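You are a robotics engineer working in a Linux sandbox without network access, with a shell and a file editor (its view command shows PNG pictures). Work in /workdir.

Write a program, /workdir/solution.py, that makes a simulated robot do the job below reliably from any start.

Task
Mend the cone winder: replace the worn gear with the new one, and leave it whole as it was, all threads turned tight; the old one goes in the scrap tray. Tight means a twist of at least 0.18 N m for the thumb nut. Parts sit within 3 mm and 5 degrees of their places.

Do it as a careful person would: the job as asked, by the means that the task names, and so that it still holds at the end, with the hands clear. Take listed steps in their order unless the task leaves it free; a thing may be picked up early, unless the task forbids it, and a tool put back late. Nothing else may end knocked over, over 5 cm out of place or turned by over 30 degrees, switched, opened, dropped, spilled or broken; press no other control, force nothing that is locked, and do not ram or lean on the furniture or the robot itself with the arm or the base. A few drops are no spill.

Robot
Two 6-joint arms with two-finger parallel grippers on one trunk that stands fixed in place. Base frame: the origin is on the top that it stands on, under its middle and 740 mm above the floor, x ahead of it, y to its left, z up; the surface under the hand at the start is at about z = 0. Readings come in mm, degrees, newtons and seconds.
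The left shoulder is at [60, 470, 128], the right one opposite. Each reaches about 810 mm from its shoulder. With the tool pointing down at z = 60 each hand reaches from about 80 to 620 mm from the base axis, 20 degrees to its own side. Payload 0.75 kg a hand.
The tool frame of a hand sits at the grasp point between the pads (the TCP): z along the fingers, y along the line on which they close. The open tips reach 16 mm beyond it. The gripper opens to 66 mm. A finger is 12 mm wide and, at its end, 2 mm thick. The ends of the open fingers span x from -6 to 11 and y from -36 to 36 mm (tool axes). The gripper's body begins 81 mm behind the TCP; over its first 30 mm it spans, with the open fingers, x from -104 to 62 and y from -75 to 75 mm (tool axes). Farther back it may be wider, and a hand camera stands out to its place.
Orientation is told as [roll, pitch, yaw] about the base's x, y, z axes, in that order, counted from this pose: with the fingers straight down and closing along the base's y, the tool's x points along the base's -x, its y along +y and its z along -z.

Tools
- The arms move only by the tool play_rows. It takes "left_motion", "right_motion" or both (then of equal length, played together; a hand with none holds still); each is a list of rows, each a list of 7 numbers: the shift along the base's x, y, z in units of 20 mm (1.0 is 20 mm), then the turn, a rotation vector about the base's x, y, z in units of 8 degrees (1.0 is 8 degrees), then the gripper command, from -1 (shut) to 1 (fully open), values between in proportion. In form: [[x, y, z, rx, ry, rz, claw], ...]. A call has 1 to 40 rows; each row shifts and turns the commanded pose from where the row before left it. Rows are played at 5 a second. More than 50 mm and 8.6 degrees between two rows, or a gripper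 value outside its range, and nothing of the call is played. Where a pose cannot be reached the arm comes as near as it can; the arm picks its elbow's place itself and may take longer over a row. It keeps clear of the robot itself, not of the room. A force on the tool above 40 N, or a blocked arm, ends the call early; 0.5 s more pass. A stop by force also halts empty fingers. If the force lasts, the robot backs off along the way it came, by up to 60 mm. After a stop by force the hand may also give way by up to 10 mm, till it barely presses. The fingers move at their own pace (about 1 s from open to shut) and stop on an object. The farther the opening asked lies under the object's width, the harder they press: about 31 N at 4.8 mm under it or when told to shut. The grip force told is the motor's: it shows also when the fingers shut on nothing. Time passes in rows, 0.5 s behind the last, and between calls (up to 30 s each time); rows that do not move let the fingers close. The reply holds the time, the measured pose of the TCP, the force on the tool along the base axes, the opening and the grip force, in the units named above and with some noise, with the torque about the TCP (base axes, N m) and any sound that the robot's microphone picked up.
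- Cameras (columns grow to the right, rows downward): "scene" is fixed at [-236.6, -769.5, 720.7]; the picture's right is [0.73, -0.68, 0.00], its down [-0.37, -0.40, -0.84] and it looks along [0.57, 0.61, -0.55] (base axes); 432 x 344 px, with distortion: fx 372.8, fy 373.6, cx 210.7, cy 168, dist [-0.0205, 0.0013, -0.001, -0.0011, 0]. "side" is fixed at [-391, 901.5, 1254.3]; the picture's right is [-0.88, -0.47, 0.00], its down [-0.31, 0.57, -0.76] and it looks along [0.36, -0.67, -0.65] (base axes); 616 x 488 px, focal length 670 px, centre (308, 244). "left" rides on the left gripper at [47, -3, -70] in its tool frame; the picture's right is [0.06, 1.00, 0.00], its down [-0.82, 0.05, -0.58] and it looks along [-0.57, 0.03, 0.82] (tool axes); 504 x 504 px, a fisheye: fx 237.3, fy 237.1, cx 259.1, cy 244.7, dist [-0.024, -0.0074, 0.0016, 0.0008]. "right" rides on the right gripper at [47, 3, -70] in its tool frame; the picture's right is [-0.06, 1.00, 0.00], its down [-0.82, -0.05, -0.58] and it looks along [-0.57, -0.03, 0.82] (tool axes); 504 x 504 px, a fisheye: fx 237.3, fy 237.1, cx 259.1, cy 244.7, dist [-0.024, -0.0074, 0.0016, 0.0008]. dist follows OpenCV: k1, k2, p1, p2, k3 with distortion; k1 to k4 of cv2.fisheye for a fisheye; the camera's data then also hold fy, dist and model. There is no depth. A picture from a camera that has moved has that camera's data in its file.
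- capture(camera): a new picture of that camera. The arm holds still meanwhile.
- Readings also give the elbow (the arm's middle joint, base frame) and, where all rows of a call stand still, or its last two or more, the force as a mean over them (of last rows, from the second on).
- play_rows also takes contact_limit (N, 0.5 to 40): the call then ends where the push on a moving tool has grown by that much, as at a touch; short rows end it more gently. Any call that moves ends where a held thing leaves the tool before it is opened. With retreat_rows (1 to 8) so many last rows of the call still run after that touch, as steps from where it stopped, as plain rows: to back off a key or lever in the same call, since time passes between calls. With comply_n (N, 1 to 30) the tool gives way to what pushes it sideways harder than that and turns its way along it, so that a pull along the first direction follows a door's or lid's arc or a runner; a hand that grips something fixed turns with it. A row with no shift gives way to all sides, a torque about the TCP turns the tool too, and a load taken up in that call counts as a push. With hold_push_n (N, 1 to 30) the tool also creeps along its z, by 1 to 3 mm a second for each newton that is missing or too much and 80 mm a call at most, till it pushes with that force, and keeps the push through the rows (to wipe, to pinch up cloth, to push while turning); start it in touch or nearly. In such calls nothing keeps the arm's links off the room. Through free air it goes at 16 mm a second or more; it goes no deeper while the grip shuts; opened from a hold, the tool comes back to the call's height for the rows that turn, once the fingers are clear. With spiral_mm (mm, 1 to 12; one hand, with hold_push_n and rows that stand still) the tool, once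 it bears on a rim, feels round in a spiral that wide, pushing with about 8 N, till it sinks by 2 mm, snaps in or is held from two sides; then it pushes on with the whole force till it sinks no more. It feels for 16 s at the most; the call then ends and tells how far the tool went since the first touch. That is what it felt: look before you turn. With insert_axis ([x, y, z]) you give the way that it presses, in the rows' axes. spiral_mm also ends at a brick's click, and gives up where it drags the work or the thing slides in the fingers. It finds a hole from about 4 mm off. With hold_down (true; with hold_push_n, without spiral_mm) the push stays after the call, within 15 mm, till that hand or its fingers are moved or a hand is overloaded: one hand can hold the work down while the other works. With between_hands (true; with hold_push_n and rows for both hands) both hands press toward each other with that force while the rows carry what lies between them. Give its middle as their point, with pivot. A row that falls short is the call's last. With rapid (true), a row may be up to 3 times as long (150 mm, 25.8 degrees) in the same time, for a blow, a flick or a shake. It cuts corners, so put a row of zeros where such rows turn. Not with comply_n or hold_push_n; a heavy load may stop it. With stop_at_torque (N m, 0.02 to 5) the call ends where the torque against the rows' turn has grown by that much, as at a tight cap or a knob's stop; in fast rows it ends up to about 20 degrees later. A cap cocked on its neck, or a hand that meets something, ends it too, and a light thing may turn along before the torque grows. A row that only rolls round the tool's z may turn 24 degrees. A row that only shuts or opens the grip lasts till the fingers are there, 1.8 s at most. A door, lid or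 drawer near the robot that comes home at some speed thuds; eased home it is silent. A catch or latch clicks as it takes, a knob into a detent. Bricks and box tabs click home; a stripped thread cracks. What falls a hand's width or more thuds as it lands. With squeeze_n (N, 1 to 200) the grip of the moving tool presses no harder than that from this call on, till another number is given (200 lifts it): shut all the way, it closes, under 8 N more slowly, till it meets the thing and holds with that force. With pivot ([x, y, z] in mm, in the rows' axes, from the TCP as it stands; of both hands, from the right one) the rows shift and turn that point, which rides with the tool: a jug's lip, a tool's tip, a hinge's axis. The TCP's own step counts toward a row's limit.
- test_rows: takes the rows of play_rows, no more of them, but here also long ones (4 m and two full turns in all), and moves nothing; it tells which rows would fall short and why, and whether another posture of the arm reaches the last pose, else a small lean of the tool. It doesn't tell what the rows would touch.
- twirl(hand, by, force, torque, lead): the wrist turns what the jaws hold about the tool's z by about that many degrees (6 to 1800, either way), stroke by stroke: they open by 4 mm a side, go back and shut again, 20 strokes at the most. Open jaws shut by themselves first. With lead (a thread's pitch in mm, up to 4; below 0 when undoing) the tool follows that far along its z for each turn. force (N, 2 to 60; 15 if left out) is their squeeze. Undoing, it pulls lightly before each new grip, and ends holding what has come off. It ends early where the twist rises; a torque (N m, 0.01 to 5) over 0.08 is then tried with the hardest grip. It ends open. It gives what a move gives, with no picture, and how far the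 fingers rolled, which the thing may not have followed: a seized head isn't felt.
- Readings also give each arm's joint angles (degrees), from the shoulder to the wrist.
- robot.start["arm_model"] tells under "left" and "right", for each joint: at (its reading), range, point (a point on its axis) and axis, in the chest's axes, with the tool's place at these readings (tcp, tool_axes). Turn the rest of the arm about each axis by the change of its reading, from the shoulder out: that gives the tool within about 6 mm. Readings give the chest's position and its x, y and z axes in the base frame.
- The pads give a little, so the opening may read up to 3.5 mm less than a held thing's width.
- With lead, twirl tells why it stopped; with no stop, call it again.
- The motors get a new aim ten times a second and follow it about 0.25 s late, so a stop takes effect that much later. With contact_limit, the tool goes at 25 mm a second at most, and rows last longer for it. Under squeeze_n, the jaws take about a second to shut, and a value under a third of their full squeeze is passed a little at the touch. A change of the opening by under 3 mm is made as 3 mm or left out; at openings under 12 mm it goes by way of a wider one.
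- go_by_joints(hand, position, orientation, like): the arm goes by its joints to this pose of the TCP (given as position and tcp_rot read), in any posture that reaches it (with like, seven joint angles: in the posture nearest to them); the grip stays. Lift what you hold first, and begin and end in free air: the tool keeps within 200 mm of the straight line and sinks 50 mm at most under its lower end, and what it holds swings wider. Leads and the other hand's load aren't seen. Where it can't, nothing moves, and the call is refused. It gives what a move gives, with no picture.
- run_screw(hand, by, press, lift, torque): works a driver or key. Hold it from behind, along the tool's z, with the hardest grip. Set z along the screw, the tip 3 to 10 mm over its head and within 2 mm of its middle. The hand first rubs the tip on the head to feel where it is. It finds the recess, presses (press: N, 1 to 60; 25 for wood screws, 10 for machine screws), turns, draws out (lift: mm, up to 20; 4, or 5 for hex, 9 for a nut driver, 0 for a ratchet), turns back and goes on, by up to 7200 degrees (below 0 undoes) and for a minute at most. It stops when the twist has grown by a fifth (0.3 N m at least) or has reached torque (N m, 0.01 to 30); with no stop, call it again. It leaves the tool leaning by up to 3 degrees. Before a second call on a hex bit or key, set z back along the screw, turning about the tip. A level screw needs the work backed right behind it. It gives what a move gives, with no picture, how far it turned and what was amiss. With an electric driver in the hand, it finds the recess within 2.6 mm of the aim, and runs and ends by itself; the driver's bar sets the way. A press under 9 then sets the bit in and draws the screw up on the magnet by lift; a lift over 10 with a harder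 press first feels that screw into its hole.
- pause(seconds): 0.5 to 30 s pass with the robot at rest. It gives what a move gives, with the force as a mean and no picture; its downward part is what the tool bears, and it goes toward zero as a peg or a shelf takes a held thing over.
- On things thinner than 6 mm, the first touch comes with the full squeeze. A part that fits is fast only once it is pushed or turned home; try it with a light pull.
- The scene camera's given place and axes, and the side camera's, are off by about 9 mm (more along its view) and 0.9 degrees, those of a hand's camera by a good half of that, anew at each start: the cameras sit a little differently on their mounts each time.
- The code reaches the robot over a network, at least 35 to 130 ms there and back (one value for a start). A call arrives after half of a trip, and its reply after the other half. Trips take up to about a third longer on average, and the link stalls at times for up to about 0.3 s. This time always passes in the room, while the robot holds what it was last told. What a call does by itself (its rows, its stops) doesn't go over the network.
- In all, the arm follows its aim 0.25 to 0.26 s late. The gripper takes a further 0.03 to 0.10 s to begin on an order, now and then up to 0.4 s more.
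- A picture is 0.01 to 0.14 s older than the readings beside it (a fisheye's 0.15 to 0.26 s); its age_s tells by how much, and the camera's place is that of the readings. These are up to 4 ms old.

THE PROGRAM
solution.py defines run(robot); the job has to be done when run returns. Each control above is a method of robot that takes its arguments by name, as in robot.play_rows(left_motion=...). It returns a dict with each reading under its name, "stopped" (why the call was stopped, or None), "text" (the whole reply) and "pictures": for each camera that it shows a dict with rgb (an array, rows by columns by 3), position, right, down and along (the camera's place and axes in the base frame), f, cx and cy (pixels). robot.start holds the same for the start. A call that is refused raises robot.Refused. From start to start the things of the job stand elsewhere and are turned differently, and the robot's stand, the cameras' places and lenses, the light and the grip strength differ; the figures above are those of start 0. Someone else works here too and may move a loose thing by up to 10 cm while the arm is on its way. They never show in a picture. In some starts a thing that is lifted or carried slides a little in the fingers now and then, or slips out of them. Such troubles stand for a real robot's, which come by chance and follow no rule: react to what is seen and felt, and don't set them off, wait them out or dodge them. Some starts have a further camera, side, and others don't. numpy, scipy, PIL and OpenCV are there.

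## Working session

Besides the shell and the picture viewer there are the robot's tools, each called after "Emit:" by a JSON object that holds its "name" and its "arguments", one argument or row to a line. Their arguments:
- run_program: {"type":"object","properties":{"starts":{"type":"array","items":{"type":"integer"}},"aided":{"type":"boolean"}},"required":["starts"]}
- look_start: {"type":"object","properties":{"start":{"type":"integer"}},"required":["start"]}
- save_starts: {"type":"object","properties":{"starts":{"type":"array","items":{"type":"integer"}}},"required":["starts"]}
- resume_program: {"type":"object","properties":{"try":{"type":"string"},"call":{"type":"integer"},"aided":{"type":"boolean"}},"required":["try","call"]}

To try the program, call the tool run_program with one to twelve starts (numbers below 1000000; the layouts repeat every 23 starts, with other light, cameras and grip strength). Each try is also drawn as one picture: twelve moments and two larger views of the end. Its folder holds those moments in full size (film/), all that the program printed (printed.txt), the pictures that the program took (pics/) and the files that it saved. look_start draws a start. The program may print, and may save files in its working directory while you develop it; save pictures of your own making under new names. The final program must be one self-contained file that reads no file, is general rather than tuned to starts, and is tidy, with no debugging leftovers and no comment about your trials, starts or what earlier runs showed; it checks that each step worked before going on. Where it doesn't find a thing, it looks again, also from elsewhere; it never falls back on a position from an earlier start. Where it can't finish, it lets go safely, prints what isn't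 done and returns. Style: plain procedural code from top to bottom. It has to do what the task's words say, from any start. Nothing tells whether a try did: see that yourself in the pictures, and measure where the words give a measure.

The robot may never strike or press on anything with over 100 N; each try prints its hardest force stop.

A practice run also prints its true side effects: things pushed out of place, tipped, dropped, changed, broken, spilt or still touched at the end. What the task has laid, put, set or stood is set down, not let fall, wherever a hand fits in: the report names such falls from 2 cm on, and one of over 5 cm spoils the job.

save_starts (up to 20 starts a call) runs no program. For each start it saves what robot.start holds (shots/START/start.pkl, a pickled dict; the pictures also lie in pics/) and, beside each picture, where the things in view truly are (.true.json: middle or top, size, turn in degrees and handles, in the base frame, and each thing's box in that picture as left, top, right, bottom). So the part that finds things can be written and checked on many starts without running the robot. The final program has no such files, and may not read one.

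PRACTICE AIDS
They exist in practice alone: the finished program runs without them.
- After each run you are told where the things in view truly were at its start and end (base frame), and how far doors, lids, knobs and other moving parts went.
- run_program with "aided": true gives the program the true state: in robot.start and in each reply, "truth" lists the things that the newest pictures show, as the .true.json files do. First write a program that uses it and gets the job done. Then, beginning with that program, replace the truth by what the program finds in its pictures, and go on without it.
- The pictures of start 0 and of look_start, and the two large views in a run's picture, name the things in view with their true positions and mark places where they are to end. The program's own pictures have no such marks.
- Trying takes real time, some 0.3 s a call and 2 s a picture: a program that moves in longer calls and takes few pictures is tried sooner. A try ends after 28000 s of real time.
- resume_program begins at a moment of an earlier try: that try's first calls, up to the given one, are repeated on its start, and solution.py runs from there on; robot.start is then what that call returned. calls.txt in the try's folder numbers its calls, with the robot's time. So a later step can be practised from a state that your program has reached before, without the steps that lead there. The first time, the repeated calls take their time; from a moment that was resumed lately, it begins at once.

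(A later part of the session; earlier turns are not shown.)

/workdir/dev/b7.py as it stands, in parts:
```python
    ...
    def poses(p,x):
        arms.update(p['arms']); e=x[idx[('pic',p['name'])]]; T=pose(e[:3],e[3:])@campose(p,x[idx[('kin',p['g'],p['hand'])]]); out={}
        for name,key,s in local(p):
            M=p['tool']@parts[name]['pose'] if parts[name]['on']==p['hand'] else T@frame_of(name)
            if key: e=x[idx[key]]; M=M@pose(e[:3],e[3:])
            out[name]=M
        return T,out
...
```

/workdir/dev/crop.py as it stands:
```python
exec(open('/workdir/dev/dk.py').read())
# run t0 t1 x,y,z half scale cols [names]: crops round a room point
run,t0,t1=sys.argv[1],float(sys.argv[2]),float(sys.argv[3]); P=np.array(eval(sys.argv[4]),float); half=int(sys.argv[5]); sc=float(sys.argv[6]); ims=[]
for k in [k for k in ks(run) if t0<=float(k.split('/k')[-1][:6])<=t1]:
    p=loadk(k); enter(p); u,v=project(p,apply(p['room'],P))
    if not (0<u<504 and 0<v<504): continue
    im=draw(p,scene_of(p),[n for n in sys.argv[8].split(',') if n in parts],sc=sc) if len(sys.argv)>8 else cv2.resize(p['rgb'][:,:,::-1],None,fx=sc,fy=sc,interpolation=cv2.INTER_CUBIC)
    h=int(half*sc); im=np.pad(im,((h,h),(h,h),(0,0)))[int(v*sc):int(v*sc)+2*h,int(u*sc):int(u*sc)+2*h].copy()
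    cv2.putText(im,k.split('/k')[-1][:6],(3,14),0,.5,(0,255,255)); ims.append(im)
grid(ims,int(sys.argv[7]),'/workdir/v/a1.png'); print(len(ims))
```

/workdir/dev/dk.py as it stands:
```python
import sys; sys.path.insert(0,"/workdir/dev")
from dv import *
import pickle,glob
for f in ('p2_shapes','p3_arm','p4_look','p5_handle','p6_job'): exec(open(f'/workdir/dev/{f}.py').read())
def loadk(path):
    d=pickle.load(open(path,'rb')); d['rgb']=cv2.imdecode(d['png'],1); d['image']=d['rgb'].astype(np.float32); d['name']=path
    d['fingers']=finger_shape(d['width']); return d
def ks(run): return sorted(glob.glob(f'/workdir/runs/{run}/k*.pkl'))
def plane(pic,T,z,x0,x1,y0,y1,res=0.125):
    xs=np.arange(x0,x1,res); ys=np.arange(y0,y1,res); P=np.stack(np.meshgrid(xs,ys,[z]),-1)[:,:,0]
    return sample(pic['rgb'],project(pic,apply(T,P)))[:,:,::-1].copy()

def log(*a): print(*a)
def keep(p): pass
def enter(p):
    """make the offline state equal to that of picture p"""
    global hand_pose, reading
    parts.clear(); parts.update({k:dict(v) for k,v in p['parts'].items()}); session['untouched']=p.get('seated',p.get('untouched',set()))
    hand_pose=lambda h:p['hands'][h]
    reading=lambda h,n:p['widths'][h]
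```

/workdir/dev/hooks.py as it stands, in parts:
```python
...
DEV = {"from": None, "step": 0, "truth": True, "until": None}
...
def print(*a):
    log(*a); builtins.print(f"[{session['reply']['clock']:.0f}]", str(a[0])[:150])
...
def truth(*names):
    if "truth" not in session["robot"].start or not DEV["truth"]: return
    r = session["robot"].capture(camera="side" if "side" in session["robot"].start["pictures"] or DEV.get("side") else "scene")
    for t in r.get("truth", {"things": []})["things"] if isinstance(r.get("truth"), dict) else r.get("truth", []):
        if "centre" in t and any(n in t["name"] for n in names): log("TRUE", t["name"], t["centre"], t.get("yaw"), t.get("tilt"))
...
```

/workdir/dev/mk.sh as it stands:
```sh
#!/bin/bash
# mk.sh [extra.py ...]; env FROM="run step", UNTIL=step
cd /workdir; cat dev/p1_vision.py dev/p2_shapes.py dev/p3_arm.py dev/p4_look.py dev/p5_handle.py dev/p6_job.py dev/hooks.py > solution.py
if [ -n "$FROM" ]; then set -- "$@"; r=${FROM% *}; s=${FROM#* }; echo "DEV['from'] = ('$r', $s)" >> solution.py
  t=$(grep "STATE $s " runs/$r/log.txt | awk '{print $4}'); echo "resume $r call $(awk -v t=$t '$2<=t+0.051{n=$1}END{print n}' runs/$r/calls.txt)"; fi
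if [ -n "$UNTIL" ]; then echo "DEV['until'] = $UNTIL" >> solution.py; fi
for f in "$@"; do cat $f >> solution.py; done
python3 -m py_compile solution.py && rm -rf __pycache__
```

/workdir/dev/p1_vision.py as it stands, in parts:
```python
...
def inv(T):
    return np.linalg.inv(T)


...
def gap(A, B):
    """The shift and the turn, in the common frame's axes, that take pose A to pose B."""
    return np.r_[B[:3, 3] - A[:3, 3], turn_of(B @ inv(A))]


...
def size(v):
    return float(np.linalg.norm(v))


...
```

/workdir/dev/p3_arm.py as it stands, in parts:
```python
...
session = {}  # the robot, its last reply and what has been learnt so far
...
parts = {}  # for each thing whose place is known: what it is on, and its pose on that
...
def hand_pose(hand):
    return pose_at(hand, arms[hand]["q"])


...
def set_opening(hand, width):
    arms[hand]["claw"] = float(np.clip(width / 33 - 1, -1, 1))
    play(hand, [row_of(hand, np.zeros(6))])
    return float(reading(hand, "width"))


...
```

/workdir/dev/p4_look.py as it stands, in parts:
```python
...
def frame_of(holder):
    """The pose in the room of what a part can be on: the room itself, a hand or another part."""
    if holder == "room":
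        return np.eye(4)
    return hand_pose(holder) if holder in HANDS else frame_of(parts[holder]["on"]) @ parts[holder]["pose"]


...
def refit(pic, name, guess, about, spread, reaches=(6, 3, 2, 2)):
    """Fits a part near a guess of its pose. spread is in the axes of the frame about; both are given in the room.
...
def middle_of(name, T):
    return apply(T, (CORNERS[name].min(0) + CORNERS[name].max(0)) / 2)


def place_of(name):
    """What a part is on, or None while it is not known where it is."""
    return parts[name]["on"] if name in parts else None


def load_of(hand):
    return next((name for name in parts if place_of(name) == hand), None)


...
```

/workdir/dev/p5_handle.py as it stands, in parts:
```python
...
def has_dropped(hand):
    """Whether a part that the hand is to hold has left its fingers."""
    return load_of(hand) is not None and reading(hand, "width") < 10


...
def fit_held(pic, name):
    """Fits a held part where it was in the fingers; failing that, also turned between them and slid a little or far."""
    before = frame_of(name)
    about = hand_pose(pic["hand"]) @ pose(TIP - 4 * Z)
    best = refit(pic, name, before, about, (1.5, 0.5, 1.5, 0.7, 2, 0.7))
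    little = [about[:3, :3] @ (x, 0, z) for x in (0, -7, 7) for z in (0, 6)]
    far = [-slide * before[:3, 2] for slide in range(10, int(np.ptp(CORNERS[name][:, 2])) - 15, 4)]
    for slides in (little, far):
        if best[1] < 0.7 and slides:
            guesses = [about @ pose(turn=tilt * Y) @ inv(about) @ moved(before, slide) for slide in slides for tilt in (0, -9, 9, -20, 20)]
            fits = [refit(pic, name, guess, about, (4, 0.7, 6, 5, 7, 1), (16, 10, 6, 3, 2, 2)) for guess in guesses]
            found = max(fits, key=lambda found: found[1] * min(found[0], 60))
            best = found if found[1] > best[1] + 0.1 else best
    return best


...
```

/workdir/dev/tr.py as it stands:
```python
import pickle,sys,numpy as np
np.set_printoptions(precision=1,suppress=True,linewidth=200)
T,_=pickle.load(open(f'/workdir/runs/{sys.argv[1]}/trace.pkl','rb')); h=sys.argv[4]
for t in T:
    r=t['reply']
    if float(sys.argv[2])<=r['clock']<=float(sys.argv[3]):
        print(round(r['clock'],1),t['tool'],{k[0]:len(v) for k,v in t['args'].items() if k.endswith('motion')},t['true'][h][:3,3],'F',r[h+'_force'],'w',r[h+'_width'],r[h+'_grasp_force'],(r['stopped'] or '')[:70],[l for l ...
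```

View /workdir/v/a1.png

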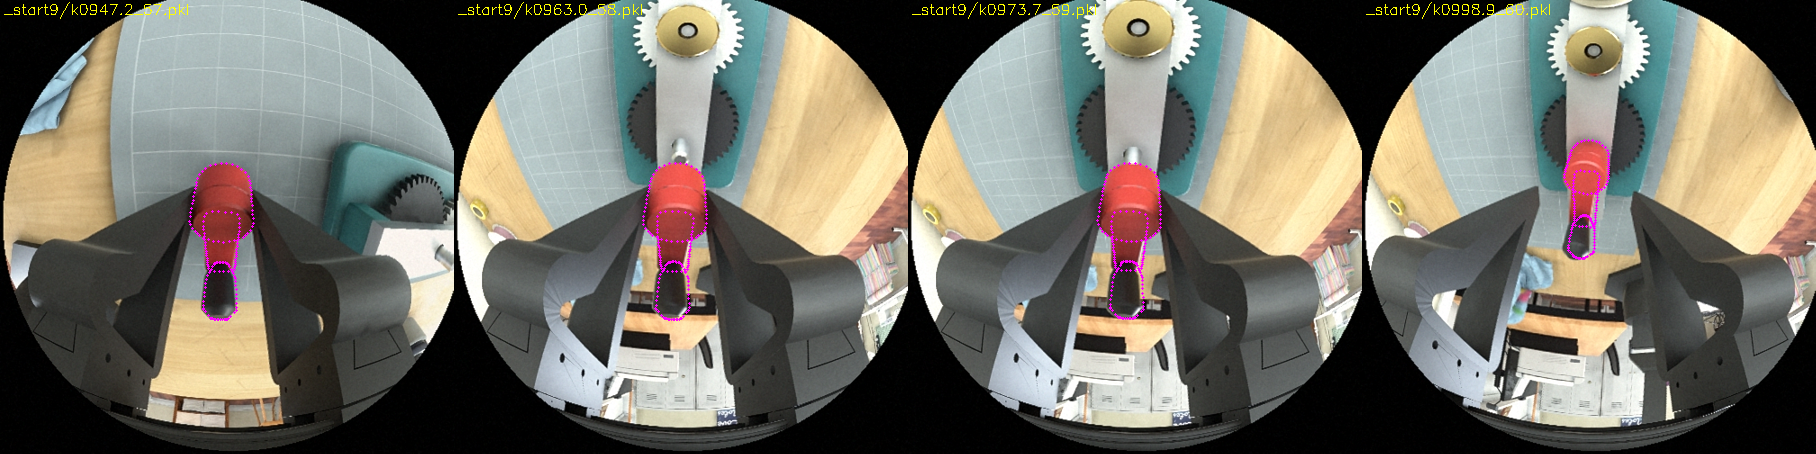

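```bash
cd /workdir; python3 dev/tr.py 042_start9 549 586 left; grep -h "over bridge\|sunk bridge\|\] in .* left" runs/039_*/log.txt runs/040_*/log.txt | cut -c1-120; python3 dev/crop.py 042_start9 549 571 0,10,70 150 1.5 4 bridge
```

```text
549.6 play_rows {'l': 5} [  0.6  25.8 106.2] F [0.8, -1.0, -2.1] w 29.2 33.3  []
551.9 play_rows {'l': 5} [  1.4  27.3 103.7] F [0.3, 1.1, 5.9] w 29.2 32.7  []
553.6 play_rows {'l': 5} [  0.7  25.2 100.5] F [0.5, -0.4, -2.0] w 29.2 32.8  []
555.0 play_rows {'l': 4} [ 0.2 25.6 91.7] F [0.1, -1.1, -0.7] w 29.2 33.2  []
556.2 play_rows {'l': 3} [ 1.1 25.5 86.3] F [-0.3, -1.3, 0.5] w 29.2 32.9  []
557.9 play_rows {'l': 5} [ 0.9 25.3 83.9] F [-2.6, 6.2, 24.6] w 29.6 33.0  []
558.7 play_rows {'l': 1} [ 1.  25.5 84.3] F [-1.7, -0.1, -2.6] w 29.2 33.0  []
559.5 play_rows {'r': 1} [ 1.  25.4 84.4] F [-1.9, -0.6, -1.3] w 29.2 32.6  []
560.3 play_rows {'r': 1} [ 1.  25.4 84.4] F [-1.6, -0.4, -0.3] w 29.2 32.7  []
561.5 play_rows {'l': 3} [ 1.2 25.4 86.9] F [-0.4, -2.6, -4.8] w 29.2 32.9  []
563.8 play_rows {'l': 8} [  1.7  25.5 103. ] F [-0.9, -1.8, -3.9] w 29.2 33.0  []
565.7 play_rows {'l': 3} [  2.6  24.4 112.3] F [-0.1, -0.3, 0.3] w 29.2 32.9  []
567.2 play_rows {'l': 1} [  1.8  22.6 105.2] F [0.9, -4.1, -1.5] w 29.2 32.9  []
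568.9 play_rows {'l': 5} [  0.9  24.9 104.8] F [0.4, -0.5, -1.2] w 29.2 33.2  []
570.5 play_rows {'l': 5} [  0.3  23.8 104. ] F [0.4, -0.3, -0.9] w 29.2 32.8  []
572.8 play_rows {'l': 5} [-0.4 25.  99. ] F [0.3, -1.8, -1.4] w 29.2 33.1  []
574.4 play_rows {'l': 5} [ 0.  24.1 99.1] F [0.4, -0.8, -1.1] w 29.2 32.8  []
576.0 play_rows {'l': 5} [-0.  24.1 99.1] F [0.1, -0.8, -1.9] w 29.2 32.8  []
577.5 play_rows {'l': 4} [-0.4 24.6 91.7] F [-0.8, -1.7, 0.6] w 29.2 33.0  []
578.9 play_rows {'l': 4} [ 0.3 24.6 83.7] F [1.0, -3.8, -0.8] w 29.2 33.4  []
580.5 play_rows {'l': 5} [ 0.2 24.3 75.4] F [0.3, 2.1, 16.6] w 29.2 32.4  []
581.8 play_rows {'l': 3} [ 0.2 24.3 75.4] F [-0.8, 2.2, 19.1] w 29.2 32.6  []
582.6 play_rows {'l': 1} [ 0.3 24.4 75.5] F [-0.9, 1.5, 0.8] w 29.2 33.9  []
583.6 play_rows {'l': 1} [ 0.3 24.4 75.5] F [-0.5, 0.6, -0.3] w 50.3 0.0  []
585.3 play_rows {'l': 5} [ -0.5  24.4 108.7] F [-0.6, -0.8, -1.7] w 50.3 0.1  []
[554] over bridge [ 0.33 -0.36 23.49 -0.75 -0.13 -0.14]
[555] sunk bridge [ 0.08 -0.12 16.37 -0.07  0.3  -0.05] [-1.7  5.  -3.2]
[558] in -0.2 left [ 0.38 25.25 78.59] [ 0.53 -0.4  90.32] F [0.1, 1.2, 10.8] M [0.25, 0.1, -0.05] w 29.5 31.6 None []
[538] over bridge [ 0.37 -0.43 24.27 -0.35 -0.13 -0.12]
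[540] sunk bridge [ 0.61 -0.23 17.4   0.24  0.07 -0.12] [-0.3 -0.6  0.2]
[543] in -0.5 left [ 0.08 25.09 76.1 ] [ 0.07 -0.29 89.92] F [-0.3, 1.4, 12.9] M [0.23, -0.08, -0.03] w 29.4 31.4 None [
[544] over bridge [ 0.33 -0.13 22.65 -0.   -0.12 -0.28]
[545] sunk bridge [-0.92  0.97 15.2   0.92  0.35 -0.27] [-0.3  0.1 -1.8]
[548] in 8.3 left [ 0.71 24.56 84.2 ] [-0.62 -0.21 89.97] F [-1.7, 3.1, 19.0] M [0.18, 0.14, 0.02] w 29.4 31.2 None []
[565] over bridge [-0.12 -0.07 24.87 -0.34 -0.18  0.31]
[567] sunk bridge [-0.44  0.61 14.14  0.78  0.29  0.37] [-1.6  4.4 -1.7]
[570] in -0.0 left [-0.2  23.57 75.97] [ 3.38 -3.63 89.72] F [-0.3, 0.3, 10.5] M [0.21, 0.24, -0.05] w 29.4 31.5 None []
[680] over bridge [ 0.26 -0.57 24.84 -0.23 -0.56  0.14]
[682] sunk bridge [-0.33  0.22 15.25  0.76 -0.05  0.09] [-0.5  1.1 -0.4]
[686] in -2.1 left [ 0.77 26.68 72.39] [-3.52  3.86 90.37] F [0.0, 2.2, 14.9] M [0.31, 0.23, 0.01] w 29.4 31.3 None []
[566] over bridge [ 0.12  0.03 24.3  -0.8  -0.41  0.05]
[567] sunk bridge [-0.11  0.58 15.47  0.19  0.    0.05] [-2.1  3.4 -2.2]
[570] in -0.0 left [-0.2  24.98 76.04] [-0.02 -0.24 90.02] F [-1.4, -0.5, 13.8] M [0.2, 0.17, 0.01] w 29.4 32.7 None []
[572] over bridge [ 0.04  0.38 23.52  0.01 -0.15  0.02]
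[574] sunk bridge [ 0.35  0.55 17.23  0.52  0.14  0.02] [ 0.8  0.7 -0.2]
[577] in -0.4 left [ 0.3  24.39 75.43] [-0.33 -0.81 89.98] F [0.5, -0.1, 5.5] M [0.26, 0.17, -0.03] w 29.4 33.1 None []
[549] over bridge [ 0.13 -0.5  24.56 -0.56 -0.47  0.  ]
[550] sunk bridge [ 0.74 -1.08 20.68 -0.26 -0.5   0.01] [-3.1  6.2  4.4]
[552] sunk bridge [ 0.79  0.03 18.29  0.06 -0.34  0.02] [-0.3  2.6 -1.3]
[554] in 0.1 left [-0.43 25.58 76.78] [ 0.56 -0.29 90.04] F [-0.2, 1.7, 12.2] M [0.18, 0.16, -0.01] w 29.5 32.5 None []
[636] over bridge [ 0.29  0.15 24.22 -0.37 -0.3   0.26]
[638] sunk bridge [-0.69  0.74 15.65  0.42  0.14 -0.03] [-1.9  5.5 -1.9]
[641] in 0.1 left [-31.33  17.44  74.46] [ 0.88 -0.12 72.59] F [-0.1, -0.7, 5.8] M [0.08, 0.02, 0.04] w 29.4 32.6 None [
[621] over bridge [-0.24 -0.21 24.28 -0.16  0.13  0.13]
[623] sunk bridge [-0.26  0.37 15.71  0.83  0.46  0.12] [-0.2 -1.8 -0.1]
[626] in 7.6 left [ 0.76 25.   84.2 ] [-0.94 -0.11 90.22] F [-1.9, 5.9, 23.0] M [0.17, 0.14, -0.02] w 29.2 32.3 None []
[653] over bridge [ 0.5  -0.25 24.15 -0.55 -0.2  -0.05]
[654] sunk bridge [ 0.84  0.31 15.08  0.45  0.13 -0.16] [-0.9  3.  -1.7]
[658] in -0.5 left [ 0.36 23.99 75.82] [ 2.32 -3.44 89.87] F [1.1, 0.3, 11.8] M [0.19, 0.18, -0.07] w 29.2 32.6 None []
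4
```

View /workdir/v/a1.png

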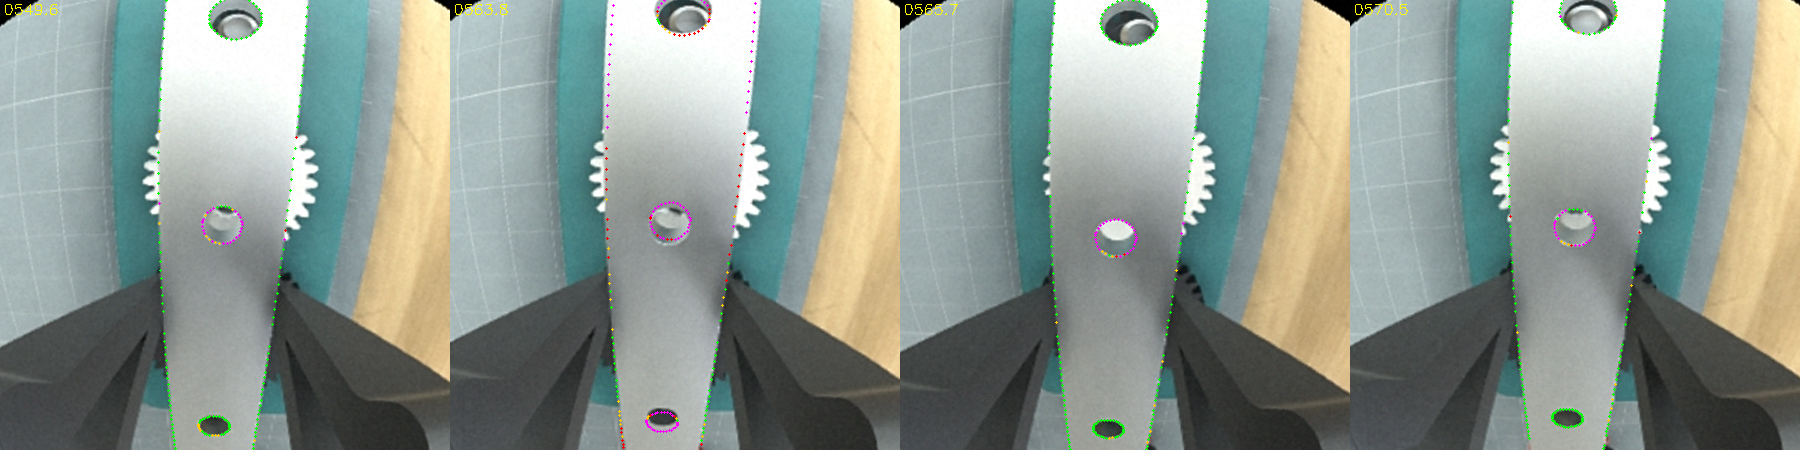

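```bash
cd /workdir; python3 dev/crop.py 042_start9 425 546 0,72,68 32 4.5 6;  cp v/a1.png v/a2.png; python3 dev/crop.py 042_start9 436 535 0,-50,68 45 3.2 6; python3 - <<'E'
import cv2,numpy as np
a,b=cv2.imread('/workdir/v/a2.png'),cv2.imread('/workdir/v/a1.png'); w=max(a.shape[1],b.shape[1])
cv2.imwrite('/workdir/v/a1.png',np.concatenate([np.pad(i,((0,0),(0,w-i.shape[1]),(0,0))) for i in (a,b)]))
E
```

```text
8
6
```

View /workdir/v/a1.png

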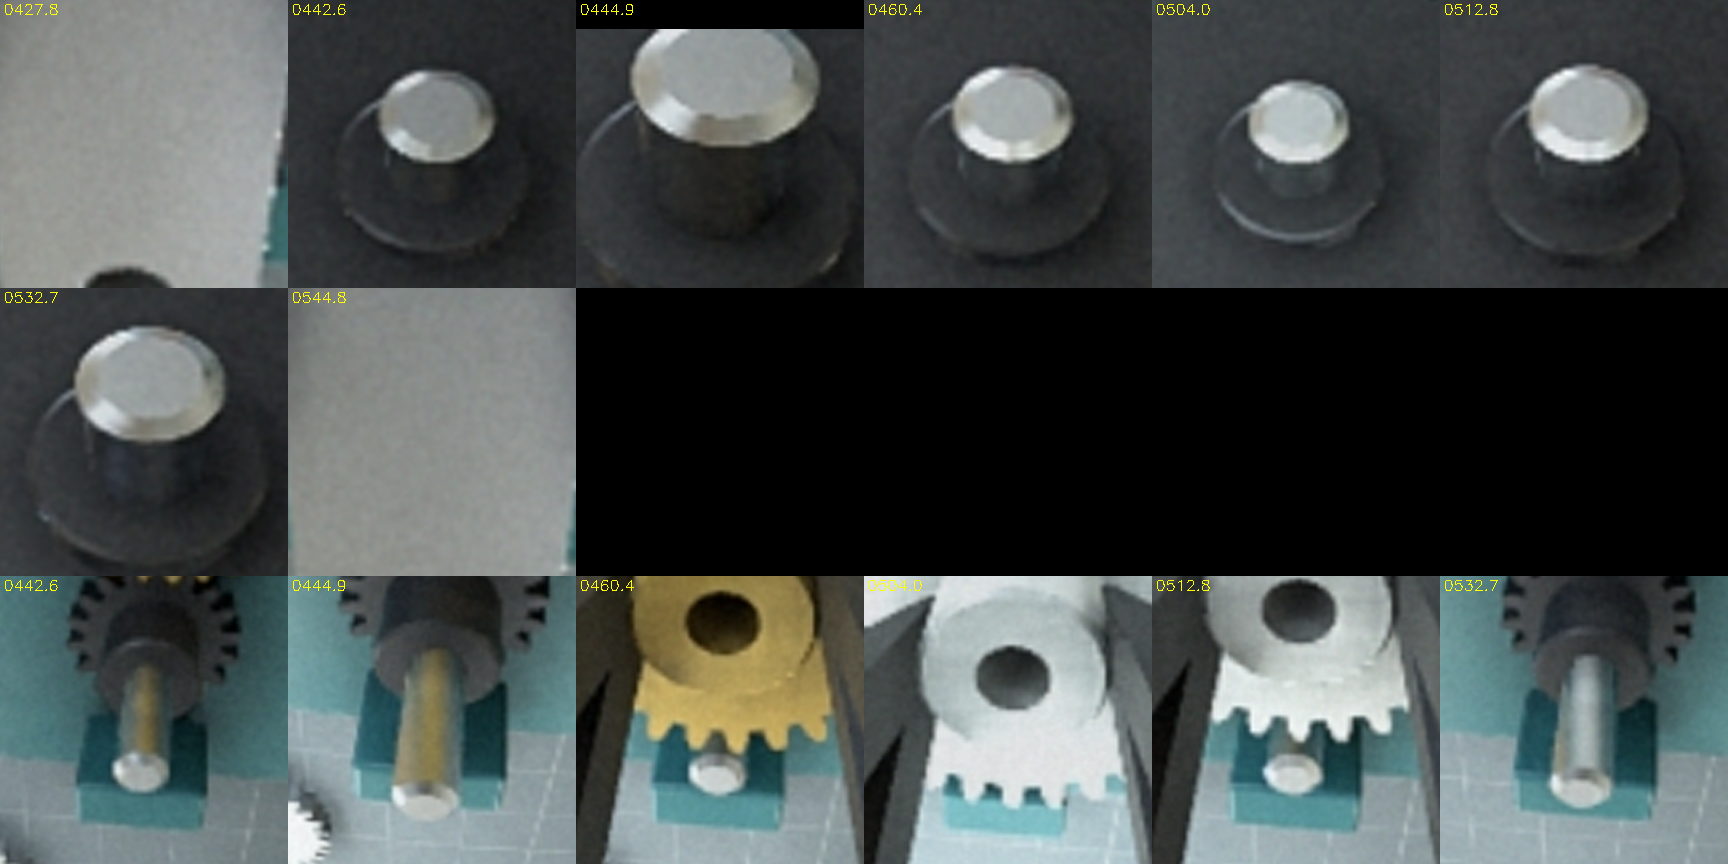

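```bash
cd /workdir; python3 - <<'E'
p='dev/p5_handle.py'; s=open(p).read()
s=s.replace('''    best = refit(pic, name, before, about, (1.5, 0.5, 1.5, 0.7, 2, 0.7))
''','''    spin = 4 if name == "crank" else 0.7  # the fingers do not square up a round hub
    best = refit(pic, name, before, about, (1.5, 0.5, 1.5, 0.7, 2, spin))
''').replace("(4, 0.7, 6, 5, 7, 1), (16","(4, 0.7, 6, 5, 7, spin), (16")
open(p,'w').write(s)
E
cat > /tmp/c1.py <<'E'
import sys; sys.path.insert(0,'/workdir/dev')
from dk import *
import dk
for run,t0,t1 in (('042_start9',945,990),('040_start1',950,1300),('040_start3',800,1300),('040_start6',800,1300),('040_start13',800,1300)):
  first=None
  for k in ks(run):
    if t0<float(k.split('/k')[-1][:6])<t1:
        p=loadk(k); enter(p)
        if place_of('crank')!='left': continue
        if first is None: first=cur=parts['crank']['pose']
        parts['crank']['pose']=cur; H=p['hands']['left']
        c,s,T=fit_held(p,'crank'); cur=inv(H)@T
        print(k[-24:],c,round(s,2),gap(first,cur).round(1))
E
python3 /tmp/c1.py
cat > dev/drop.py <<'E'
import zlib
_follow = follow
def follow(hand, poses, **options):
    if "plan" not in DEV:
        rng = np.random.default_rng(zlib.crc32(session["robot"].start["pictures"]["left"]["rgb"].tobytes()))
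        DEV["plan"] = DEV.get("given") or {int(s): float(np.exp(rng.uniform(np.log(15), np.log(260)))) for s in rng.choice(range(4, 14), DEV.get("drops", 3), replace=False)}
        log("PLAN", DEV["plan"])
    step = DEV["step"]
    if load_of(hand) and step in DEV["plan"] and not has_dropped(hand) and not (step in (8, 9) and hand == "left"):
        at = hand_pose(hand)
        for n, T in enumerate(poses):
            DEV["plan"][step] -= size(T[:3, 3] - at[:3, 3]); at = T
            if DEV["plan"][step] < 0:
                del DEV["plan"][step]
                _follow(hand, poses[:n + 1], **options)
                name = load_of(hand); log("DROP", name, middle_of(name, frame_of(name)))
                set_opening(hand, 66); set_opening(hand, 0); truth(name.split()[0] if "gear" in name else name)
                return _follow(hand, poses[n:], **options)
    return _follow(hand, poses, **options)
E
dev/mk.sh dev/drop.py
```

```text
42_start9/k0947.2_57.pkl 115 0.86 [-0.   0.2  0.1  0.1  0.2  1.7]
42_start9/k0963.0_58.pkl 97 0.75 [0.1 0.3 0.2 0.2 1.  3.6]
42_start9/k0973.7_59.pkl 97 0.76 [ 0.1  0.3 -0.1  0.3  0.7  3.7]
40_start1/k1043.1_85.pkl 78 0.92 [0.  0.1 0.1 0.1 0.9 0.1]
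40_start1/k1050.0_86.pkl 86 0.95 [-0.   0.2  0.2  0.1  0.7 -0.1]
40_start1/k1055.5_87.pkl 78 0.88 [-0.3  0.3  0.2  0.2 -0.7 -2.7]
40_start3/k0983.7_68.pkl 116 0.87 [ 0.1 -0.1  0.2 -0.   0.4 -0.4]
40_start3/k0999.4_69.pkl 99 0.76 [ 0.2 -0.1  0.1  0.   0.6 -0.4]
40_start3/k1004.2_70.pkl 89 0.68 [ 0.2 -0.2 -0.   0.   0.1 -0.5]
40_start6/k0940.7_68.pkl 113 0.85 [-0.3  0.  -0.3  0.1  0.   0.7]
40_start6/k0956.3_69.pkl 109 0.83 [-0.2  0.  -0.3  0.2  0.2  0.8]
40_start6/k0964.9_70.pkl 107 0.81 [-0.3 -0.  -0.6  0.2 -0.9  0.9]
0_start13/k0955.4_67.pkl 109 0.83 [ 0.   0.1 -0.1  0.1  0.   1.1]
0_start13/k0971.0_68.pkl 99 0.76 [ 0.1  0.1 -0.5  0.2 -0.3  1.5]
0_start13/k0978.2_69.pkl 89 0.69 [ 0.1  0.1 -0.4  0.3 -0.4  1.4]
```

```bash
cd /workdir; ls runs | tail -5; wc -l dev/p*.py dev/hooks.py dev/drop.py; cat dev/mk.sh; cat dev/drop.py
```

```text
040_start6
040_start8
040_start9
041_start9
042_start9
  311 dev/p1_vision.py
  103 dev/p2_shapes.py
  310 dev/p3_arm.py
  414 dev/p4_look.py
  428 dev/p5_handle.py
  315 dev/p6_job.py
   56 dev/hooks.py
   19 dev/drop.py
 1956 total
#!/bin/bash
# mk.sh [extra.py ...]; env FROM="run step", UNTIL=step
cd /workdir; cat dev/p1_vision.py dev/p2_shapes.py dev/p3_arm.py dev/p4_look.py dev/p5_handle.py dev/p6_job.py dev/hooks.py > solution.py
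if [ -n "$FROM" ]; then set -- "$@"; r=${FROM% *}; s=${FROM#* }; echo "DEV['from'] = ('$r', $s)" >> solution.py
  t=$(grep "STATE $s " runs/$r/log.txt | awk '{print $4}'); echo "resume $r call $(awk -v t=$t '$2<=t+0.051{n=$1}END{print n}' runs/$r/calls.txt)"; fi
if [ -n "$UNTIL" ]; then echo "DEV['until'] = $UNTIL" >> solution.py; fi
for f in "$@"; do cat $f >> solution.py; done
python3 -m py_compile solution.py && rm -rf __pycache__
import zlib
_follow = follow
def follow(hand, poses, **options):
    if "plan" not in DEV:
        rng = np.random.default_rng(zlib.crc32(session["robot"].start["pictures"]["left"]["rgb"].tobytes()))
        DEV["plan"] = DEV.get("given") or {int(s): float(np.exp(rng.uniform(np.log(15), np.log(260)))) for s in rng.choice(range(4, 14), DEV.get("drops", 3), replace=False)}
        log("PLAN", DEV["plan"])
    step = DEV["step"]
    if load_of(hand) and step in DEV["plan"] and not has_dropped(hand) and not (step in (8, 9) and hand == "left"):
        at = hand_pose(hand)
        for n, T in enumerate(poses):
            DEV["plan"][step] -= size(T[:3, 3] - at[:3, 3]); at = T
            if DEV["plan"][step] < 0:
                del DEV["plan"][step]
                _follow(hand, poses[:n + 1], **options)
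                name = load_of(hand); log("DROP", name, middle_of(name, frame_of(name)))
                set_opening(hand, 66); set_opening(hand, 0); truth(name.split()[0] if "gear" in name else name)
                return _follow(hand, poses[n:], **options)
    return _follow(hand, poses, **options)
```

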